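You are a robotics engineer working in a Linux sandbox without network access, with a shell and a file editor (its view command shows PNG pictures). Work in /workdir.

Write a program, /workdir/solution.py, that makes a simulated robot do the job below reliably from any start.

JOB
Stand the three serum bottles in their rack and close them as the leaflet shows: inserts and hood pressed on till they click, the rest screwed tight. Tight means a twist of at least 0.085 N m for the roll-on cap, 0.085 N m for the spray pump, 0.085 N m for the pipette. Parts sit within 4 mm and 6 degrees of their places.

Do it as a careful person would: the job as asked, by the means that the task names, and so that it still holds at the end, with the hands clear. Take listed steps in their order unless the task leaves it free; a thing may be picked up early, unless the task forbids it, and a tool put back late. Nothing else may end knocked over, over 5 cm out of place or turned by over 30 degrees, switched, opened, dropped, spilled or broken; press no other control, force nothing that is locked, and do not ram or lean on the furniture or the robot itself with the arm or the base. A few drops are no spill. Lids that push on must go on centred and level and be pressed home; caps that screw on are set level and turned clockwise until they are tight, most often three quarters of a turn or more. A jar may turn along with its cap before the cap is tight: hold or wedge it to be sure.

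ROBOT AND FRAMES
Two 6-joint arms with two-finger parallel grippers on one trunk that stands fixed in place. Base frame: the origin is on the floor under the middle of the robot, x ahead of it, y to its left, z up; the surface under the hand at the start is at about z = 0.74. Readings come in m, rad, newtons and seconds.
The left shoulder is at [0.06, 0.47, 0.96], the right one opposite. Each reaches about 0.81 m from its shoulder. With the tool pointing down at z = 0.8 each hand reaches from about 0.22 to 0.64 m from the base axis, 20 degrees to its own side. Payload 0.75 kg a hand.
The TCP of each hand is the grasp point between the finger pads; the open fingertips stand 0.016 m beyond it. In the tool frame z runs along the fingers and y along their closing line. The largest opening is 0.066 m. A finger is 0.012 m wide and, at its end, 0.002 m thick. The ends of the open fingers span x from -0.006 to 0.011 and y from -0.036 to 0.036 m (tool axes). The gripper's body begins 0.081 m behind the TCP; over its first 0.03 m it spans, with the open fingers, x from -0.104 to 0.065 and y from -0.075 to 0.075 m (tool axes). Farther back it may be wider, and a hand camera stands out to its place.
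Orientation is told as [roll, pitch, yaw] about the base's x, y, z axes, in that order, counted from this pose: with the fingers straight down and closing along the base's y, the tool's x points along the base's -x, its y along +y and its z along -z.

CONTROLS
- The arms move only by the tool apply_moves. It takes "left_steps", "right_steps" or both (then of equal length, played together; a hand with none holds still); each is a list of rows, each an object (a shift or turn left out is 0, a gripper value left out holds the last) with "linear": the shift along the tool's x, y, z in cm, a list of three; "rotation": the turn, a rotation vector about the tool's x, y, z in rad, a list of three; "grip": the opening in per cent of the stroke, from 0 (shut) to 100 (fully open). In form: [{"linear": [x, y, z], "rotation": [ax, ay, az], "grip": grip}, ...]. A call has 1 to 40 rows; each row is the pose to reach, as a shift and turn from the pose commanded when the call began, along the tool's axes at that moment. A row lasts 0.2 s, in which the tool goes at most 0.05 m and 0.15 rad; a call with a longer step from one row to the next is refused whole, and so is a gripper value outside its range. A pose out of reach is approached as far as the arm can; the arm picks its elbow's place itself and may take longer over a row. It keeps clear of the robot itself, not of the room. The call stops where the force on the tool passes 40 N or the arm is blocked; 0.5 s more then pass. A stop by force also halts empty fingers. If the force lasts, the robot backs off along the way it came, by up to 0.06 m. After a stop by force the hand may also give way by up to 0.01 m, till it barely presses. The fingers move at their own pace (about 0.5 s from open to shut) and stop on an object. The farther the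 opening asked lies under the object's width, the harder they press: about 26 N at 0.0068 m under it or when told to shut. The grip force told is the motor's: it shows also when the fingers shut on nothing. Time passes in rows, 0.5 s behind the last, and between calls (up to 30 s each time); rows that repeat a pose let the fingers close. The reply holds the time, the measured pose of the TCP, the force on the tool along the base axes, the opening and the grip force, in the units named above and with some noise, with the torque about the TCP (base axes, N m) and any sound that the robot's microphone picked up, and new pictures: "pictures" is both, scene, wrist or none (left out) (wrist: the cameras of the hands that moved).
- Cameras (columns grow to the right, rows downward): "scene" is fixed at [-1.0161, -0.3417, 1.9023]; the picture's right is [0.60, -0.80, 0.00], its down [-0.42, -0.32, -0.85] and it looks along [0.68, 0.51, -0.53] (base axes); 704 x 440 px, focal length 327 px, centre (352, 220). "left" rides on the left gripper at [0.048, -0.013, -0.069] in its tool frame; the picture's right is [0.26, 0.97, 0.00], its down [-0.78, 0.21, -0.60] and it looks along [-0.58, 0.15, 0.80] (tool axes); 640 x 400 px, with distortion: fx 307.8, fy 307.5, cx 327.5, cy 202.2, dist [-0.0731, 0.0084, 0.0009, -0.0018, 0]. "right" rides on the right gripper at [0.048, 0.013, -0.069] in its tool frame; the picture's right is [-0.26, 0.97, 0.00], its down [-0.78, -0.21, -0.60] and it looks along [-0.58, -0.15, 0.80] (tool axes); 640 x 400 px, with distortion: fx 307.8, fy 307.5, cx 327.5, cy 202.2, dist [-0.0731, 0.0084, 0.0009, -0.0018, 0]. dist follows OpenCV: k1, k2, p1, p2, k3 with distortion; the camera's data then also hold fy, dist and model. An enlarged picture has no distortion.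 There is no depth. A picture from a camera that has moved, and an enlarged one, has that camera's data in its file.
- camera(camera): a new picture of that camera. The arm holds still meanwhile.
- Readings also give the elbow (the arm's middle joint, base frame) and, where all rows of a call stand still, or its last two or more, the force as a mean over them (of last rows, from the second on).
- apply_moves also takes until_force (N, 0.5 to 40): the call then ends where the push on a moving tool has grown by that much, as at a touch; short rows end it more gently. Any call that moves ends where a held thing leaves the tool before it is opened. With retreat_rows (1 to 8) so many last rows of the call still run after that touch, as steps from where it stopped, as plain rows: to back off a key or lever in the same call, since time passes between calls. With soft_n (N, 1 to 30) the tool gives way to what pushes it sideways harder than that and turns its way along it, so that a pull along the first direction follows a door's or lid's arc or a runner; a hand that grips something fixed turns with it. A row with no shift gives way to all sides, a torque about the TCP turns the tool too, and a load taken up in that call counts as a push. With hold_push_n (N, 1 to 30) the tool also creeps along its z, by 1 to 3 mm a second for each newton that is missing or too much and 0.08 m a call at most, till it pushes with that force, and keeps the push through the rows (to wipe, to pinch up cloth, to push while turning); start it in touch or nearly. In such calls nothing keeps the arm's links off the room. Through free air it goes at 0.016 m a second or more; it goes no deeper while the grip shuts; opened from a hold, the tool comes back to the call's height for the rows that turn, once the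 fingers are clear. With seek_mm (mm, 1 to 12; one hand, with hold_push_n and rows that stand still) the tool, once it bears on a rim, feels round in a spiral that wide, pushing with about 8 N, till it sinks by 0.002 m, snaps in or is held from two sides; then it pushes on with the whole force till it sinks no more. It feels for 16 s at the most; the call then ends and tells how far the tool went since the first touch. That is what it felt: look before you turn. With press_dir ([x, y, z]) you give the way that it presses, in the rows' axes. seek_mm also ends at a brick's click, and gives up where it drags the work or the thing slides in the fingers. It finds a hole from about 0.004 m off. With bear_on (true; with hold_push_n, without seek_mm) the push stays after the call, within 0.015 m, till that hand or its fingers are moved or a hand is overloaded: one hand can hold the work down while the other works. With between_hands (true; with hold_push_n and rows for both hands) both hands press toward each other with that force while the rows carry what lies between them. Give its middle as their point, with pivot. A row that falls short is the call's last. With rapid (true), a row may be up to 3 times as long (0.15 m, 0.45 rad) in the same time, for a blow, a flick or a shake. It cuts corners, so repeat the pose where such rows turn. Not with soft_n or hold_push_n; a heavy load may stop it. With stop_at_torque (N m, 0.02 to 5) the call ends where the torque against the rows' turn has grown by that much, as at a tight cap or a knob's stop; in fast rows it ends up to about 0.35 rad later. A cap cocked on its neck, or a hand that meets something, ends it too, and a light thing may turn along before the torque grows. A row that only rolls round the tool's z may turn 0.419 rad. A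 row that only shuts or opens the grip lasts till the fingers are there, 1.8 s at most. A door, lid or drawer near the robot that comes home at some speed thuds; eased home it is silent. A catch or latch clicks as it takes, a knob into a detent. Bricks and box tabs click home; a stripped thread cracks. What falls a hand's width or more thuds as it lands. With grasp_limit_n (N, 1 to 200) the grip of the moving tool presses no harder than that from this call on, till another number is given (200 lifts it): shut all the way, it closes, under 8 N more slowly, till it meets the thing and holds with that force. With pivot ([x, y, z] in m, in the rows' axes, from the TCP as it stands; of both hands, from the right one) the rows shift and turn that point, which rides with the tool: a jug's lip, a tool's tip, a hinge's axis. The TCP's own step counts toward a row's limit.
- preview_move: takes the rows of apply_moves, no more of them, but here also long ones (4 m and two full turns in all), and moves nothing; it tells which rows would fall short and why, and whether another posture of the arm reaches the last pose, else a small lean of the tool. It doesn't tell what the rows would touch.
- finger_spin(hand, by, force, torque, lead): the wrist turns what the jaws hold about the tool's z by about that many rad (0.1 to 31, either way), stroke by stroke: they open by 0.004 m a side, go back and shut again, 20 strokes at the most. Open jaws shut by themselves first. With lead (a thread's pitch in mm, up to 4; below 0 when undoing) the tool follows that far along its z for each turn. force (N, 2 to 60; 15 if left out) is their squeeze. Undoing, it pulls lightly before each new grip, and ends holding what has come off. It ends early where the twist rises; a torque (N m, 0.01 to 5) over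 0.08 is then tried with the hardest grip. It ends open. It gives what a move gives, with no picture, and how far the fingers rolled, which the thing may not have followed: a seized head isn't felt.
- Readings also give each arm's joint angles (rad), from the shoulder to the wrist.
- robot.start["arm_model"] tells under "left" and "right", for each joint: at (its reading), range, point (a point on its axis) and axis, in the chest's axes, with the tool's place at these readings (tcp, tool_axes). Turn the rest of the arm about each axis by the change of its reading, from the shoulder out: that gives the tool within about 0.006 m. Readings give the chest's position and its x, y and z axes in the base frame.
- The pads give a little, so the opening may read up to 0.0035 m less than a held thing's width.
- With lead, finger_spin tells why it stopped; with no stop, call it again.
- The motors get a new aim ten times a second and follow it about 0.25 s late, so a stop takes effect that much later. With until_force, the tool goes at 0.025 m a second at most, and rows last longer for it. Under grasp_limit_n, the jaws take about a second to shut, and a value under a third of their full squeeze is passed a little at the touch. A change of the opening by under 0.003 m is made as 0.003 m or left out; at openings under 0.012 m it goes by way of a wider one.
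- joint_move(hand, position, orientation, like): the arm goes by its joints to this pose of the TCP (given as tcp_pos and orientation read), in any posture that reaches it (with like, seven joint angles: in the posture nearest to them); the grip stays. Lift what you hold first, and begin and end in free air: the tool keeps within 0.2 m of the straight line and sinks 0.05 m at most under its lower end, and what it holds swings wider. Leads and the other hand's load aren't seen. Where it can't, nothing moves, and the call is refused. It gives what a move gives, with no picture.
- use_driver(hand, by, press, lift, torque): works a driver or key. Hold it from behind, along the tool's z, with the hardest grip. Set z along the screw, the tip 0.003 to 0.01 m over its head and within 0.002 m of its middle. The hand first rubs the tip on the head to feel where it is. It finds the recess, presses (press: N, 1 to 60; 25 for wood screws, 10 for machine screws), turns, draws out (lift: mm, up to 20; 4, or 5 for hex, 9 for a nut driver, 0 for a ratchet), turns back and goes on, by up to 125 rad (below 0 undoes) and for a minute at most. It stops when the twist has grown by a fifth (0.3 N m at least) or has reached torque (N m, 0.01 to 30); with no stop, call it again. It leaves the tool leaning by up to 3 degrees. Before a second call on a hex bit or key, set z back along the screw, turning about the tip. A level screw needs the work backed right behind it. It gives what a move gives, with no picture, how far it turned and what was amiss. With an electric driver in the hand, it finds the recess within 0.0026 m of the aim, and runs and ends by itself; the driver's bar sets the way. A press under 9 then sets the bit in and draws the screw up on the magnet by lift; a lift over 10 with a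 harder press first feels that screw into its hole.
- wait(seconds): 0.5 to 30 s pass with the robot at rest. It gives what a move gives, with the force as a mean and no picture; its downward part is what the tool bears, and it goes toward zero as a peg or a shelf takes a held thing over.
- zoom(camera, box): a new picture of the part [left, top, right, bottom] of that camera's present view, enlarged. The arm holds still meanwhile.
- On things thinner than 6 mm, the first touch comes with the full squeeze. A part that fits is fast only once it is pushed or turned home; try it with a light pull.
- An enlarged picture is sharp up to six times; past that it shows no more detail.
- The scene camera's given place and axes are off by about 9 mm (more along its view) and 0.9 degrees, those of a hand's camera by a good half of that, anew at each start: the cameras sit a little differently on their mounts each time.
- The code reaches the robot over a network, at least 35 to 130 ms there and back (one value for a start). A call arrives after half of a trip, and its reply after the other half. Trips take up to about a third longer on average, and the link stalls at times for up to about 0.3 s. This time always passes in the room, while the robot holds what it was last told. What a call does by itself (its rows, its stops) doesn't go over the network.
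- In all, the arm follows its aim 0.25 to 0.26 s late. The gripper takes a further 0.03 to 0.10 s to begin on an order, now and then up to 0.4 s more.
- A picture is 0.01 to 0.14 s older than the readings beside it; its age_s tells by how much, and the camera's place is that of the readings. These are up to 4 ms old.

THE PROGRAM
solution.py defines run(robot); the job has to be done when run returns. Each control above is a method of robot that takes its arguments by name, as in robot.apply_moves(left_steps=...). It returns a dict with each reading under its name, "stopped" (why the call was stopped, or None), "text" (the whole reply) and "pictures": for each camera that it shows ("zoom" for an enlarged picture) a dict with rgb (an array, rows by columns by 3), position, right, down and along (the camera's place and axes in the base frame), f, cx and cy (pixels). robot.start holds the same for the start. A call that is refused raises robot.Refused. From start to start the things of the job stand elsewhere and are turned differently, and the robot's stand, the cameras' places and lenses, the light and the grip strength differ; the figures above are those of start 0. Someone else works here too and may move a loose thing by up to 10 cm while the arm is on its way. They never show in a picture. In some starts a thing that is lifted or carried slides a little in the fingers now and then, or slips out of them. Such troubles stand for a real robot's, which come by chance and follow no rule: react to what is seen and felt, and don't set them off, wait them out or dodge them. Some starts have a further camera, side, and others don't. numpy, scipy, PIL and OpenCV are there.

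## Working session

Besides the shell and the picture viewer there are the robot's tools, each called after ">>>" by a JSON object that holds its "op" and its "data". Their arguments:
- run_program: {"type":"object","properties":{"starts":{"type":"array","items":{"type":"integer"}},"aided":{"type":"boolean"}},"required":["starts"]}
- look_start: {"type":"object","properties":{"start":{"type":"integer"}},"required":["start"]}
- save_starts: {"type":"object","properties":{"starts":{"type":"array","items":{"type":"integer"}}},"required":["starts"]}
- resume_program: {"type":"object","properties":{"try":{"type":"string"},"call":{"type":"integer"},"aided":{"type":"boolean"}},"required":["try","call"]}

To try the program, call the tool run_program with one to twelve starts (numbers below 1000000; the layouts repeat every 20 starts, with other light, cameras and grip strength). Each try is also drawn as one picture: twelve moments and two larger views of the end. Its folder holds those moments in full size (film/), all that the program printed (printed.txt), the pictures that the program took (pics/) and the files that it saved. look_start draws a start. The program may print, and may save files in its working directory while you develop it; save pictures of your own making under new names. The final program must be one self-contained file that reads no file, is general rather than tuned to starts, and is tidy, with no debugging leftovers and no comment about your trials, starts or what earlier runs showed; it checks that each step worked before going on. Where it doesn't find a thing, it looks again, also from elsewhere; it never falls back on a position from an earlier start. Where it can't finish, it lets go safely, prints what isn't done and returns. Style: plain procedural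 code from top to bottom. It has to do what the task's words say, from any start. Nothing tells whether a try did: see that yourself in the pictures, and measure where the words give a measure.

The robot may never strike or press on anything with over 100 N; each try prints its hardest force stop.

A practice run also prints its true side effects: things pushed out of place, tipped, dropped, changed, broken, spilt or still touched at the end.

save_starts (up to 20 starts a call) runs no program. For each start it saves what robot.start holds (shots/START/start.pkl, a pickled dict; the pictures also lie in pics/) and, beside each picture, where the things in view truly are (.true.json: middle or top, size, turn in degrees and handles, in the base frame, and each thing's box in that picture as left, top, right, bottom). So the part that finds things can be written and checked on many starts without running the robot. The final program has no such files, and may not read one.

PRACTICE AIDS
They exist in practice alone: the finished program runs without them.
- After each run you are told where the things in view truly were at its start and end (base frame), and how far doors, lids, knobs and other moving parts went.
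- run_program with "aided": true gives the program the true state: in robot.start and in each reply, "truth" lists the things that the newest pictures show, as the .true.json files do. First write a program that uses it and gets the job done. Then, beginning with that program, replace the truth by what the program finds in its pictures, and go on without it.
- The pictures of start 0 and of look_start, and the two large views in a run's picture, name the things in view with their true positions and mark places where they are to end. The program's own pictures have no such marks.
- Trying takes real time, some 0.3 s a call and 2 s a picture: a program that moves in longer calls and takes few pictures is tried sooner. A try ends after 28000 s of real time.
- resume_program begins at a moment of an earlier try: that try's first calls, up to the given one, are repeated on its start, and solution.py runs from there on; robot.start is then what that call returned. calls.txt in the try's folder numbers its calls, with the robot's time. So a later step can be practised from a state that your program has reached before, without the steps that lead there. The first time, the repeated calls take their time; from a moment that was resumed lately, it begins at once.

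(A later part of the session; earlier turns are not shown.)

```bash
cd /workdir && ls -la . src dev && cat src/a_core.py
```

```text
.:
total 56
drwxr-xr-x  8 agent agent 4096 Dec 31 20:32 .
drwxr-xr-x 22 root  root  4096 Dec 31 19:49 ..
-rw-r--r--  1 agent agent  222 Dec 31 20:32 build.py
drwxr-xr-x  2 agent agent 4096 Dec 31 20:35 dev
-rw-r--r--  1 agent agent  741 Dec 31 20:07 lay.py
-rw-r--r--  1 agent agent  669 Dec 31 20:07 mont.py
drwxr-xr-x  2 agent agent 4096 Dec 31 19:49 pics
drwxr-xr-x 10 agent agent 4096 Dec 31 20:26 runs
drwxr-xr-x 22 agent agent 4096 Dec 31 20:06 shots
-rw-r--r--  1 agent agent 4946 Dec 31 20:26 solution.py
drwxr-xr-x  2 agent agent 4096 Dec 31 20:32 src
drwxr-xr-x  3 agent agent 4096 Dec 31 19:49 start0

dev:
total 220
drwxr-xr-x 2 agent agent   4096 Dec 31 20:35 .
drwxr-xr-x 8 agent agent   4096 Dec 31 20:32 ..
-rw-r--r-- 1 agent agent    773 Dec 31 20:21 L.py
-rw-r--r-- 1 agent agent    768 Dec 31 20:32 S.py
-rw-r--r-- 1 agent agent    862 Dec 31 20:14 a1.py
-rw-r--r-- 1 agent agent    423 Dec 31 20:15 a2.py
-rw-r--r-- 1 agent agent   1012 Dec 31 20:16 a3.py
-rw-r--r-- 1 agent agent   1269 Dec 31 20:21 a4.py
-rw-r--r-- 1 agent agent   2107 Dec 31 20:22 a5.py
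-rw-r--r-- 1 agent agent   1385 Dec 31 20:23 a6.py
-rw-r--r-- 1 agent agent   1762 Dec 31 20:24 a7.py
-rw-r--r-- 1 agent agent   1308 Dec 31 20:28 a8.py
-rw-r--r-- 1 agent agent    850 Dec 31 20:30 a9.py
-rw-r--r-- 1 agent agent   2477 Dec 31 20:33 b1.py
-rw-r--r-- 1 agent agent   1309 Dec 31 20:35 b2.py
-rw-r--r-- 1 agent agent   1888 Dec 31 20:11 base0.py
-rw-r--r-- 1 agent agent 148555 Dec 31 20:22 cal.pkl
-rw-r--r-- 1 agent agent   1106 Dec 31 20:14 kin0.py
-rw-r--r-- 1 agent agent   3828 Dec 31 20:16 vis0.py

src:
total 32
drwxr-xr-x 2 agent agent  4096 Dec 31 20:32 .
drwxr-xr-x 8 agent agent  4096 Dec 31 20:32 ..
-rw-r--r-- 1 agent agent 10892 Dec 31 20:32 a_core.py
-rw-r--r-- 1 agent agent  8618 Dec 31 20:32 b_vision.py
"""Stands three serum bottles in their rack and closes them as the leaflet shows.

The arms are first calibrated on the rack. Every thing is then found and
measured by fitting its model to the hand cameras' pictures, and every step is
checked by eye or by feel before the next one begins.
"""
import time

import cv2
import numpy as np
from scipy import ndimage
from scipy.optimize import least_squares
from scipy.spatial.transform import Rotation

MM = 0.001
UP = np.array([0.0, 0.0, 1.0])
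HANDS = ('right', 'left')
SIDE = {'right': 1, 'left': -1}
TOOL_DOWN = np.diag([-1.0, 1.0, -1.0])
UPPER_ARM = np.array([0.06, 0.0, 0.3])
FOREARM = 0.3
WRIST_TO_TCP = 0.1997
STROKE = 0.066
JOINT_LOW = np.array([-3.0, -1.75, 0.45, -2.9, -1.75, -2.95])
JOINT_HIGH = np.array([3.0, 1.17, 2.9, 2.9, 2.12, 2.95])

LINK = {}    # the robot, its latest readings and what it has heard
ARM = {}     # per hand: command, friction and calibration
WORLD = {}   # the table's height and the map of what stands on it
THINGS = {}  # name -> pose (4 x 4) of the things that lie or stand somewhere


class Trouble(Exception):
    """A step has not gone as it should."""


# ---------------------------------------------------------------- geometry

def unit(v):
    return v / np.maximum(np.linalg.norm(v, axis=-1, keepdims=True), 1e-12)


def rot(vector):
    return cv2.Rodrigues(np.asarray(vector, float))[0]


def rotvec(matrix):
    return Rotation.from_matrix(matrix).as_rotvec()


def rot_y(a):
    c, s = np.cos(a), np.sin(a)
    return np.array([[c, 0, s], [0, 1, 0], [-s, 0, c]])


def rot_z(a):
    c, s = np.cos(a), np.sin(a)
    return np.array([[c, -s, 0], [s, c, 0], [0, 0, 1]])


def frame(turn=np.eye(3), place=(0, 0, 0)):
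    pose = np.eye(4)
    pose[:3, :3], pose[:3, 3] = turn, place
    return pose


def inverse(pose):
    return frame(pose[:3, :3].T, -pose[:3, :3].T @ pose[:3, 3])


def carry(pose, points):
    return np.asarray(points) @ pose[:3, :3].T + pose[:3, 3]


def shifted(pose, shift):
    return frame(pose[:3, :3], pose[:3, 3] + shift)


def nudged(pose, step):
    """The pose after a shift and a turn about its own origin, both in the outer axes."""
    return frame(rot(step[3:]) @ pose[:3, :3], pose[:3, 3] + step[:3])


def gap(goal, pose):
    """The step that takes pose to goal."""
    return np.r_[goal[:3, 3] - pose[:3, 3], rotvec(goal[:3, :3] @ pose[:3, :3].T)]


def angle(a, b):
    return np.arctan2(np.linalg.norm(np.cross(a, b)), np.dot(a, b))


def heading(vector):
    return np.arctan2(vector[1], vector[0])


def turn_onto(a, b):
    """The least turn that takes direction a to direction b."""
    return rot(unit(np.cross(a, b)) * angle(a, b))


# -------------------------------------------------------------- kinematics

def chain(hand, q):
    """The elbow, the wrist and the tool's pose at these joint angles."""
    waist = rot_z(q[0])
    fore = waist @ rot_y(q[1] + q[2])
    turn = fore @ rot_z(q[3]) @ rot_y(q[4]) @ rot_z(q[5])
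    elbow = ARM[hand]['shoulder'] + waist @ rot_y(q[1]) @ UPPER_ARM
    wrist = elbow + fore[:, 2] * FOREARM
    return elbow, wrist, frame(turn, wrist + turn[:, 2] * WRIST_TO_TCP)


def forward(hand, q):
    return chain(hand, q)[2]


def jacobian(hand, q):
    elbow, wrist, tool = chain(hand, q)
    side = rot_z(q[0])[:, 1]
    fore = rot_z(q[0]) @ rot_y(q[1] + q[2]) @ rot_z(q[3])
    axes = np.array([UP, side, side, fore[:, 2], fore[:, 1], tool[:3, 2]])
    points = np.array([ARM[hand]['shoulder']] * 2 + [elbow] + [wrist] * 3)
    return np.vstack([np.cross(axes, tool[:3, 3] - points).T, axes.T])


def postures(hand, pose):
    """Both wrist postures that give this tool pose, whatever the joints' ranges."""
    w = pose[:3, 3] - pose[:3, 2] * WRIST_TO_TCP - ARM[hand]['shoulder']
    upper, offset = np.linalg.norm(UPPER_ARM), np.arctan2(UPPER_ARM[0], UPPER_ARM[2])
    cosine = (w @ w - upper ** 2 - FOREARM ** 2) / (2 * upper * FOREARM)
    if abs(cosine) > 1:
        return []
    bend = np.arccos(cosine)
    lean = (np.arctan2(np.hypot(w[0], w[1]), w[2]) - offset
            - np.arctan2(FOREARM * np.sin(bend), upper + FOREARM * np.cos(bend)))
    m = (rot_z(heading(w)) @ rot_y(lean + bend + offset)).T @ pose[:3, :3]
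    return [np.array([heading(w), lean, bend + offset, np.arctan2(s * m[1, 2], s * m[0, 2]),
                      s * np.arccos(np.clip(m[2, 2], -1, 1)), np.arctan2(s * m[2, 1], -s * m[2, 0])])
            for s in (1, -1)]


def in_range(q):
    return bool(np.all(q > JOINT_LOW) and np.all(q < JOINT_HIGH))


def solve(hand, pose, like):
    """The joint readings, nearest to like, at which the tool truly has this pose."""
    options = [q - ARM[hand]['offset'] for q in postures(hand, pose)]
    return min(options, key=lambda q: np.abs(q - like).sum()) if options else None


def true_tool(hand, q=None):
    return forward(hand, (ARM[hand]['q'] if q is None else q) + ARM[hand]['offset'])


def true_camera(hand, q=None):
    return true_tool(hand, q) @ ARM[hand]['mount']


def drawn_mount(hand):
    """The hand camera's pose in the tool frame, as the robot's data sheet gives it."""
    s = SIDE[hand]
    u, _, v = np.linalg.svd([[-0.256 * s, -0.7758, -0.5767], [0.9667, -0.2054 * s, -0.1527 * s],
                             [0.0, -0.5966, 0.8025]])
    return frame(u @ v, (0.048, 0.0128 * s, -0.0695))


# ---------------------------------------------------------------- the robot

def take_readings(reply):
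    LINK['reply'], LINK['read_at'] = reply, time.process_time()
    for hand in HANDS:
        arm, s = ARM[hand], SIDE[hand]
        q = np.array(reply[hand + '_joint angles'])[[0, 1, 3, 4, 5, 6]] * [s, 1, 1, s, 1, s]
        turn = Rotation.from_euler('xyz', reply[hand + '_orientation']).as_matrix() @ TOOL_DOWN
        weights = np.array([1, 1, 1, 0.2, 0.2, 0.2]) / 0.0001
        jac = jacobian(hand, q) * weights[:, None]
        miss = gap(frame(turn, reply[hand + '_tcp_pos']), forward(hand, q)) * weights
        arm['q'] = q + np.linalg.solve(jac.T @ jac + np.eye(6) / 0.001 ** 2, jac.T @ miss)
        arm['width'] = reply[hand + '_grip_width']
        arm['force'] = np.array(reply.get(hand + '_mean force', reply[hand + '_ft_force']))


def call(name, **arguments):
    reply = getattr(LINK['robot'], name)(**arguments)
    if 'right_tcp_pos' in reply:
        take_readings(reply)
    LINK['heard'] += [line for line in reply['text'].splitlines() if line.startswith('sound')]
    return reply


def connect(robot):
    for store in (LINK, ARM, WORLD, THINGS):
        store.clear()
    LINK.update(robot=robot, heard=[])
    WORLD['table'] = 0.74
    for hand in HANDS:
        shoulder = np.add(robot.start['chest position'], robot.start['arm_model'][hand]['point'][1])
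        ARM[hand] = dict(shoulder=shoulder, offset=np.zeros(6), mount=drawn_mount(hand), command=None,
                         sag=np.array([0, -12, -8, 0, 0, 0]) * 0.001,
                         drag=np.array([3, 13, 7, 2.5, 2.5, 3]) * 0.001,
                         doubt=np.tile(np.diag([0.006, 0.002]) ** 2, (6, 1, 1)),
                         lens=robot.start['pictures'][hand], held=None)
    take_readings(robot.start)


def anchor(hand):
    """Makes the arm's command known again, by ordering the pose that it stands in."""
    arm, s = ARM[hand], SIDE[hand]
    q = arm['q'] + arm['sag']
    pose = forward(hand, q)
    like = np.insert(q * [s, 1, 1, s, 1, s], 2, 0)
    call('joint_move', hand=hand, position=pose[:3, 3].tolist(), like=like.tolist(),
         orientation=Rotation.from_matrix(pose[:3, :3] @ TOOL_DOWN).as_euler('xyz').tolist())
    arm['command'] = q


def play(hand, commands, opening=None, **options):
    """Sends joint commands as rows, and returns the last reply."""
    arm = ARM[hand]
    for first in range(0, len(commands), 40):
        batch = commands[first:first + 40]
        back = inverse(forward(hand, arm['command']))
        steps = [back @ forward(hand, q) for q in batch]
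        rows = [{'linear': (s[:3, 3] * 100).tolist(), 'rotation': rotvec(s[:3, :3]).tolist()} for s in steps]
        if opening is not None:
            rows[0]['grip'] = float(np.clip(opening / STROKE * 100, 0, 100))
        reply = call('apply_moves', **{hand + '_steps': rows}, **options)
        arm['command'] = batch[-1]
        if reply['stopped']:
            break
    return reply


def learn_friction(hand, goal, way, moved):
    """Updates how far each joint sags and trails, from where it has come to rest."""
    arm = ARM[hand]
    for j in range(6):
        doubt = arm['doubt'][j]
        doubt[0, 0] += (0.02 * np.abs(moved[1:5]).max()) ** 2 + 0.0007 ** 2
        if abs(way[j]) > 0.9:
            h = np.array([1, way[j]])
            gain = doubt @ h / (h @ doubt @ h + 0.003 ** 2)
            miss = np.clip(goal[j] - arm['q'][j], -0.02, 0.02)
            arm['sag'][j] += gain[0] * miss
            arm['drag'][j] = np.clip(arm['drag'][j] + gain[1] * miss, 0.001, 0.025)
            arm['doubt'][j] = doubt - np.outer(gain, h @ doubt)


def follow(hand, path, free=True, **options):
    """Moves along joint readings, leading each joint by its sag and its friction."""
    arm = ARM[hand]
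    begin, way, commands = arm['q'], np.zeros(6), []
    for before, q in zip([begin] + list(path), path):
        way = np.clip(way + (q - before) / 0.0015, -1, 1)
        commands.append(q + arm['sag'] + arm['drag'] * way)
    commands += [commands[-1], path[-1] + arm['sag']]
    reply = play(hand, commands, **options)
    if free and not reply['stopped']:
        learn_friction(hand, path[-1], way, path[-1] - begin)
    return reply


def joint_path(hand, start, goal, pace=1.0):
    """A straight way in the joints that begins and ends gently."""
    count = 1
    while True:
        shares = (1 - np.cos(np.linspace(0, np.pi, count + 1))) / 2
        path = [start + (goal - start) * u for u in shares]
        poses = [forward(hand, q) for q in path]
        steps = np.array([gap(b, a) for a, b in zip(poses, poses[1:])])
        excess = max(np.linalg.norm(steps[:, :3], axis=1).max() / 0.03,
                     np.linalg.norm(steps[:, 3:], axis=1).max() / 0.11) / pace
        if excess <= 1:
            return path[1:]
        count = max(count + 1, int(count * excess))


def line_path(hand, start, goal, step=0.008):
    """A straight way of the tool from these joint readings to a true pose, or None."""
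    pose = true_tool(hand, start)
    whole = gap(goal, pose)
    count = int(max(np.linalg.norm(whole[:3]) / step, np.linalg.norm(whole[3:]) / 0.06)) + 1
    path = [start]
    for k in range(1, count + 1):
        q = solve(hand, nudged(pose, whole * k / count), path[-1])
        if q is None or np.abs(q - path[-1]).max() > 0.3:
            return None
        path.append(q)
    return path[1:]


def set_fingers(hand, opening, **options):
    return play(hand, [ARM[hand]['command']] * 3, opening, **options)
```

```bash
cd /workdir && cat src/b_vision.py && cat build.py && cat dev/L.py dev/S.py
```

```text
# ------------------------------------------------------------------ shapes

def loft(rings, bore=(), creases=(), count=48):
    """A solid given by rings (height, half width[, corner radius]) in mm, from the bottom up.

    bore lists further circles (height, radius, facing) that show from above or below;
    creases lists the rings whose whole edge shows.
    """
    rings = np.array([(r[0], r[1], r[-1]) for r in rings], float) * MM
    around = (np.arange(count) + 0.5) * 2 * np.pi / count
    spokes = np.c_[np.cos(around), np.sin(around)]
    mesh = np.array([np.c_[spokes * corner + np.sign(spokes) * (half - corner), np.full(count, z)]
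                     for z, half, corner in rings])
    after = np.roll(mesh, -1, axis=1)
    normals = unit(np.cross(after[1:] - mesh[:-1], mesh[1:] - after[:-1]))
    return dict(rings=rings, mesh=mesh, normals=normals, creases=creases, height=rings[-1, 0],
                bore=np.array(bore, float).reshape(-1, 3) * [MM, MM, 1])


def depth_in(shape, points):
    """How far these points, given in the shape's frame, lie inside it."""
    z, half, corner = shape['rings'].T
    z = z + np.arange(len(z)) * 1e-9
    half, corner = np.interp(points[..., 2], z, half), np.interp(points[..., 2], z, corner)
    a, b = np.abs(points[..., 0]) - half + corner, np.abs(points[..., 1]) - half + corner
    sideways = corner - np.hypot(np.maximum(a, 0), np.maximum(b, 0)) - np.minimum(np.maximum(a, b), 0)
    return np.minimum(sideways, np.minimum(points[..., 2] - z[0], z[-1] - points[..., 2]))


def hidden_by(shape, eye, points, margin=-0.15 * MM):
    """Which points the shape hides from the eye; all in the shape's frame."""
    along = np.r_[0.4, 0.8, 1.4, 2.2, np.arange(3, 30, 1.5), np.arange(30, 110, 3)] * MM
    rays = points[:, None] + unit(eye - points)[:, None] * along[:, None]
    return (depth_in(shape, rays) > -margin).any(axis=1)


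def shape_edges(shape, eye):
    """Points on the edges that show from the eye: place, direction, and whether on the outline.

    On the outline, the direction runs so that the thing lies to its left in the picture.
    """
    mesh = shape['mesh']
    after = np.roll(mesh, -1, axis=1)
    facing = np.sum(shape['normals'] * (eye - mesh[:-1]), axis=2) > 0
    before = np.roll(facing, 1, axis=1)
    upright = facing != before
    starts, ends = [mesh[:-1][upright]], [mesh[1:][upright]]
    signs, rims = [np.where(facing[upright], -1, 1)], [np.ones(upright.sum(), bool)]
    below = np.vstack([np.full(mesh.shape[1], eye[2] < 0), facing])
    above = np.vstack([facing, np.full(mesh.shape[1], eye[2] > shape['height'])])
    crease = np.isin(np.arange(len(mesh)), shape['creases'])[:, None] & above & below
    level = (above != below) | crease
    starts.append(mesh[level])
    ends.append(after[level])
    signs.append(np.where(above[level], 1, -1))
    rims.append(~crease[level])
    around = np.linspace(0, 2 * np.pi, 33)
    for z, radius, way in shape['bore']:
        if way * unit(eye - z * UP)[2] > 0.25:
            circle = np.c_[radius * np.cos(around), radius * np.sin(around), np.full(33, z)]
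            starts.append(circle[:-1])
            ends.append(circle[1:])
            signs.append(np.ones(32))
            rims.append(np.zeros(32, bool))
    starts, ends, signs, rims = (np.concatenate(v) for v in (starts, ends, signs, rims))
    lengths = np.linalg.norm(ends - starts, axis=1)
    counts = np.floor(np.cumsum(lengths) / (1.1 * MM)).astype(int)
    counts = np.diff(counts, prepend=0)
    index = np.repeat(np.arange(len(starts)), counts)
    share = (np.arange(len(index)) - np.repeat(np.cumsum(counts) - counts, counts) + 0.5) / counts[index]
    points = starts[index] + (ends - starts)[index] * share[:, None]
    runs = unit(ends - starts)[index] * signs[index, None]
    seen = ~hidden_by(shape, eye, points)
    points, runs, rims = points[seen], runs[seen], rims[index][seen]
    beside = points + unit(np.cross(runs, eye - points)) * 0.6 * MM
    outline = rims & ~hidden_by(shape, eye, beside + unit(beside - eye) * 0.03, 0)
    return points, runs, outline


def rectangle(x, y, length, width, spacing):
    corners = np.array([[-1, -1], [1, -1], [1, 1], [-1, 1], [-1, -1]]) * [length / 2, width / 2] + [x, y]
    rows = []
    for a, b in zip(corners, corners[1:]):
        for u in np.linspace(0.12, 0.88, max(2, int(np.linalg.norm(b - a) / spacing))):
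            rows.append([*(a + (b - a) * u), RACK_HEIGHT, *unit(b - a), 0])
    return np.array(rows)


RACK_LENGTH, RACK_WIDTH, RACK_HEIGHT = 0.19, 0.076, 0.034
POCKET_WIDTH, POCKET_FLOOR, STRIPE_Y = 0.0332, 0.008, -0.029
POCKET_X = {'lemon': -0.06, 'rose': 0.0, 'turmeric': 0.06}
RACK_EDGES = np.vstack([rectangle(0, 0, RACK_LENGTH, RACK_WIDTH, 0.004)]
                       + [rectangle(x, 0, POCKET_WIDTH, POCKET_WIDTH, 0.003) for x in POCKET_X.values()]
                       + [rectangle(x, STRIPE_Y, 0.046, 0.008, 0.004) for x in POCKET_X.values()])

BOTTLE = loft([(0, 15, 2), (1, 16, 2.5), (53, 16, 2.5), (55, 14.5, 3), (58, 9), (72, 9)],
              bore=[(72, 6.5, 1)], creases=(5,))
SHAPES = {
    'lemon': BOTTLE, 'rose': BOTTLE, 'turmeric': BOTTLE,
    'roller': loft([(0, 5.5), (1, 6.2), (9, 6.2), (9, 8.6), (16, 8.6), (20, 6), (23, 2)]),
    'wiper': loft([(0, 5.5), (1, 6.2), (9, 6.2), (9, 8.8), (13, 8.8)], bore=[(13, 6, 1)], creases=(4,)),
    'cap': loft([(0, 12.6), (33, 12.6), (34, 11.8)], bore=[(0, 10.2, -1)]),
    'pump': loft([(0, 1.8), (45, 1.8), (45, 12.6), (64, 12.6), (64, 9.3), (71, 9.3), (71, 7.5), (86, 7.5)]),
    'hood': loft([(0, 11.5), (26, 11.5)], creases=(1,)),
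    'pipette': loft([(0, 1.5), (6, 3), (45, 3), (45, 12.6), (64, 12.6), (64, 6), (70, 6), (82, 7.6), (90, 6), (94, 2)]),
}


# ---------------------------------------------------------------- pictures

def develop(hand, raw):
    """A picture without distortion, with what is needed to measure in it."""
    lens = np.array([[raw['f'], 0, raw['cx']], [0, raw.get('fy', raw['f']), raw['cy']], [0, 0, 1.0]])
    rgb = np.ascontiguousarray(raw['rgb'])
    if raw.get('dist') is not None:
        rgb = cv2.undistort(rgb, lens, np.array(raw['dist'], float))
    return dict(hand=hand, rgb=rgb, lens=lens, q=ARM[hand]['q'].copy(), width=ARM[hand]['width'])


def smooth(picture):
    if 'smooth' not in picture:
        picture['smooth'] = cv2.GaussianBlur(picture['rgb'].astype(np.float32), (0, 0), 0.8)
    return picture['smooth']


def project(picture, points):
    """Pixels of points that are given in the camera's frame."""
    lens = picture['lens']
    return points[..., :2] / np.maximum(points[..., 2:], 1e-3) * lens[[0, 1], [0, 1]] + lens[:2, 2]


def sample(image, pixels, outside=0):
    """The image's values at an array (a, b, 2) of pixels."""
    pixels = pixels.astype(np.float32)
    return cv2.remap(image, pixels[..., 0], pixels[..., 1], cv2.INTER_LINEAR,
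                     borderMode=cv2.BORDER_CONSTANT, borderValue=(outside,) * 4)


def edge_normals(picture, points, runs):
    pixels = project(picture, points)
    along = unit(project(picture, points + runs * 1e-4) - pixels)
    return pixels, np.c_[-along[:, 1], along[:, 0]]


def nearest_edges(picture, pixels, normals, reach):
    """How far along each normal the nearest clear edge lies, and how strong it is."""
    steps = np.arange(-np.ceil(reach) - 1.5, np.ceil(reach) + 1.6, 0.5)
    along = np.c_[-normals[:, 1], normals[:, 0]]
    profiles = sum(sample(smooth(picture), (pixels + k * along)[:, None] + steps[:, None] * normals[:, None])
                   for k in (-1.5, 0, 1.5)) / 3
    slope = np.linalg.norm(profiles[:, 4:] - profiles[:, :-4], axis=2) / 2
    change = np.log(profiles[:, 4:] + 12) - np.log(profiles[:, :-4] + 12)
    light = change.mean(axis=2)
    strength = np.hypot(light, 2 * np.linalg.norm(change - light[..., None], axis=2))[:, 1:-1] / 2
    steps = steps[3:-3]
    peaks = (slope[:, 1:-1] >= slope[:, 2:]) & (slope[:, 1:-1] >= slope[:, :-2])
    merit = peaks * np.minimum(strength, 0.25) * np.exp(-(steps / reach) ** 2)
    best, rows = merit.argmax(axis=1), np.arange(len(pixels))
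    a, b, c = slope[rows, best], slope[rows, best + 1], slope[rows, best + 2]
    between = np.clip(0.25 * (a - c) / np.minimum(a - 2 * b + c, -1e-6), -0.5, 0.5)
    return steps[best] + between, (peaks * strength)[rows, best]


def pixel_rates(picture, points, normals):
    """How fast each edge moves along its normal as its point moves in the camera's frame."""
    across = normals * picture['lens'][[0, 1], [0, 1]] / points[:, 2:]
    return np.c_[across, -np.sum(across * points[:, :2], axis=1) / points[:, 2]]
import sys,glob
parts=[open(f).read() for f in sorted(glob.glob('/workdir/src/[a-y]_*.py'))]
src=''.join(parts)
for f in sys.argv[1:]: src+='\n\n'+open('/workdir/dev/'+f).read()
open('/workdir/solution.py','w').write(src)
import pickle,cv2,numpy as np,glob
def load(run,start='*'):
    f=glob.glob(f'/workdir/runs/{int(run):03d}_start{start}/log.pkl')[0]
    return pickle.load(open(f,'rb'))
def img(p): return cv2.imdecode(p['rgb'],1)
def mont(ims,out='/tmp/m.png',cols=3,scale=1.0,labels=None):
    ims=[cv2.resize(i,None,fx=scale,fy=scale,interpolation=cv2.INTER_CUBIC if scale>1 else cv2.INTER_AREA) for i in ims]
    h=max(i.shape[0] for i in ims);w=max(i.shape[1] for i in ims)
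    cols=min(cols,len(ims)); rows=(len(ims)+cols-1)//cols
    M=np.zeros((rows*h,cols*w,3),np.uint8)
    for k,i in enumerate(ims):
        r,c=divmod(k,cols); M[r*h:r*h+i.shape[0],c*w:c*w+i.shape[1]]=i
        if labels: cv2.putText(M,str(labels[k]),(c*w+3,r*h+13),0,0.45,(0,255,255),1)
    cv2.imwrite(out,M)
import glob,pickle
for _f in sorted(glob.glob('/workdir/src/[a-y]_*.py')): exec(compile(open(_f).read(),_f,'exec'))
from L import load,img,mont
np.set_printoptions(precision=2,suppress=True,linewidth=200)
def offline(L):
    class R: pass
    r=R(); r.start=dict(L[0][3]); r.start.setdefault('pictures',{'left':None,'right':None}); connect(r)
def pic_of(L,i,h=None):
    j=i
    while 'right_tcp_pos' not in L[j][3]: j-=1
    take_readings(L[j][3]); ps=L[i][3]['pictures']
    h=h or L[i][2].get('camera') or list(ps)[0]
    p=dict(ps.get('zoom') or ps[h]); p['rgb']=img(p)[:,:,::-1]
    return develop(h,p)
def dots(o,px,col=(0,0,255),r=5):
    for p in px:
        if abs(p).max()<5000: cv2.circle(o,tuple((p*8).round().astype(int).tolist()),r,col,-1,cv2.LINE_AA,3)
```

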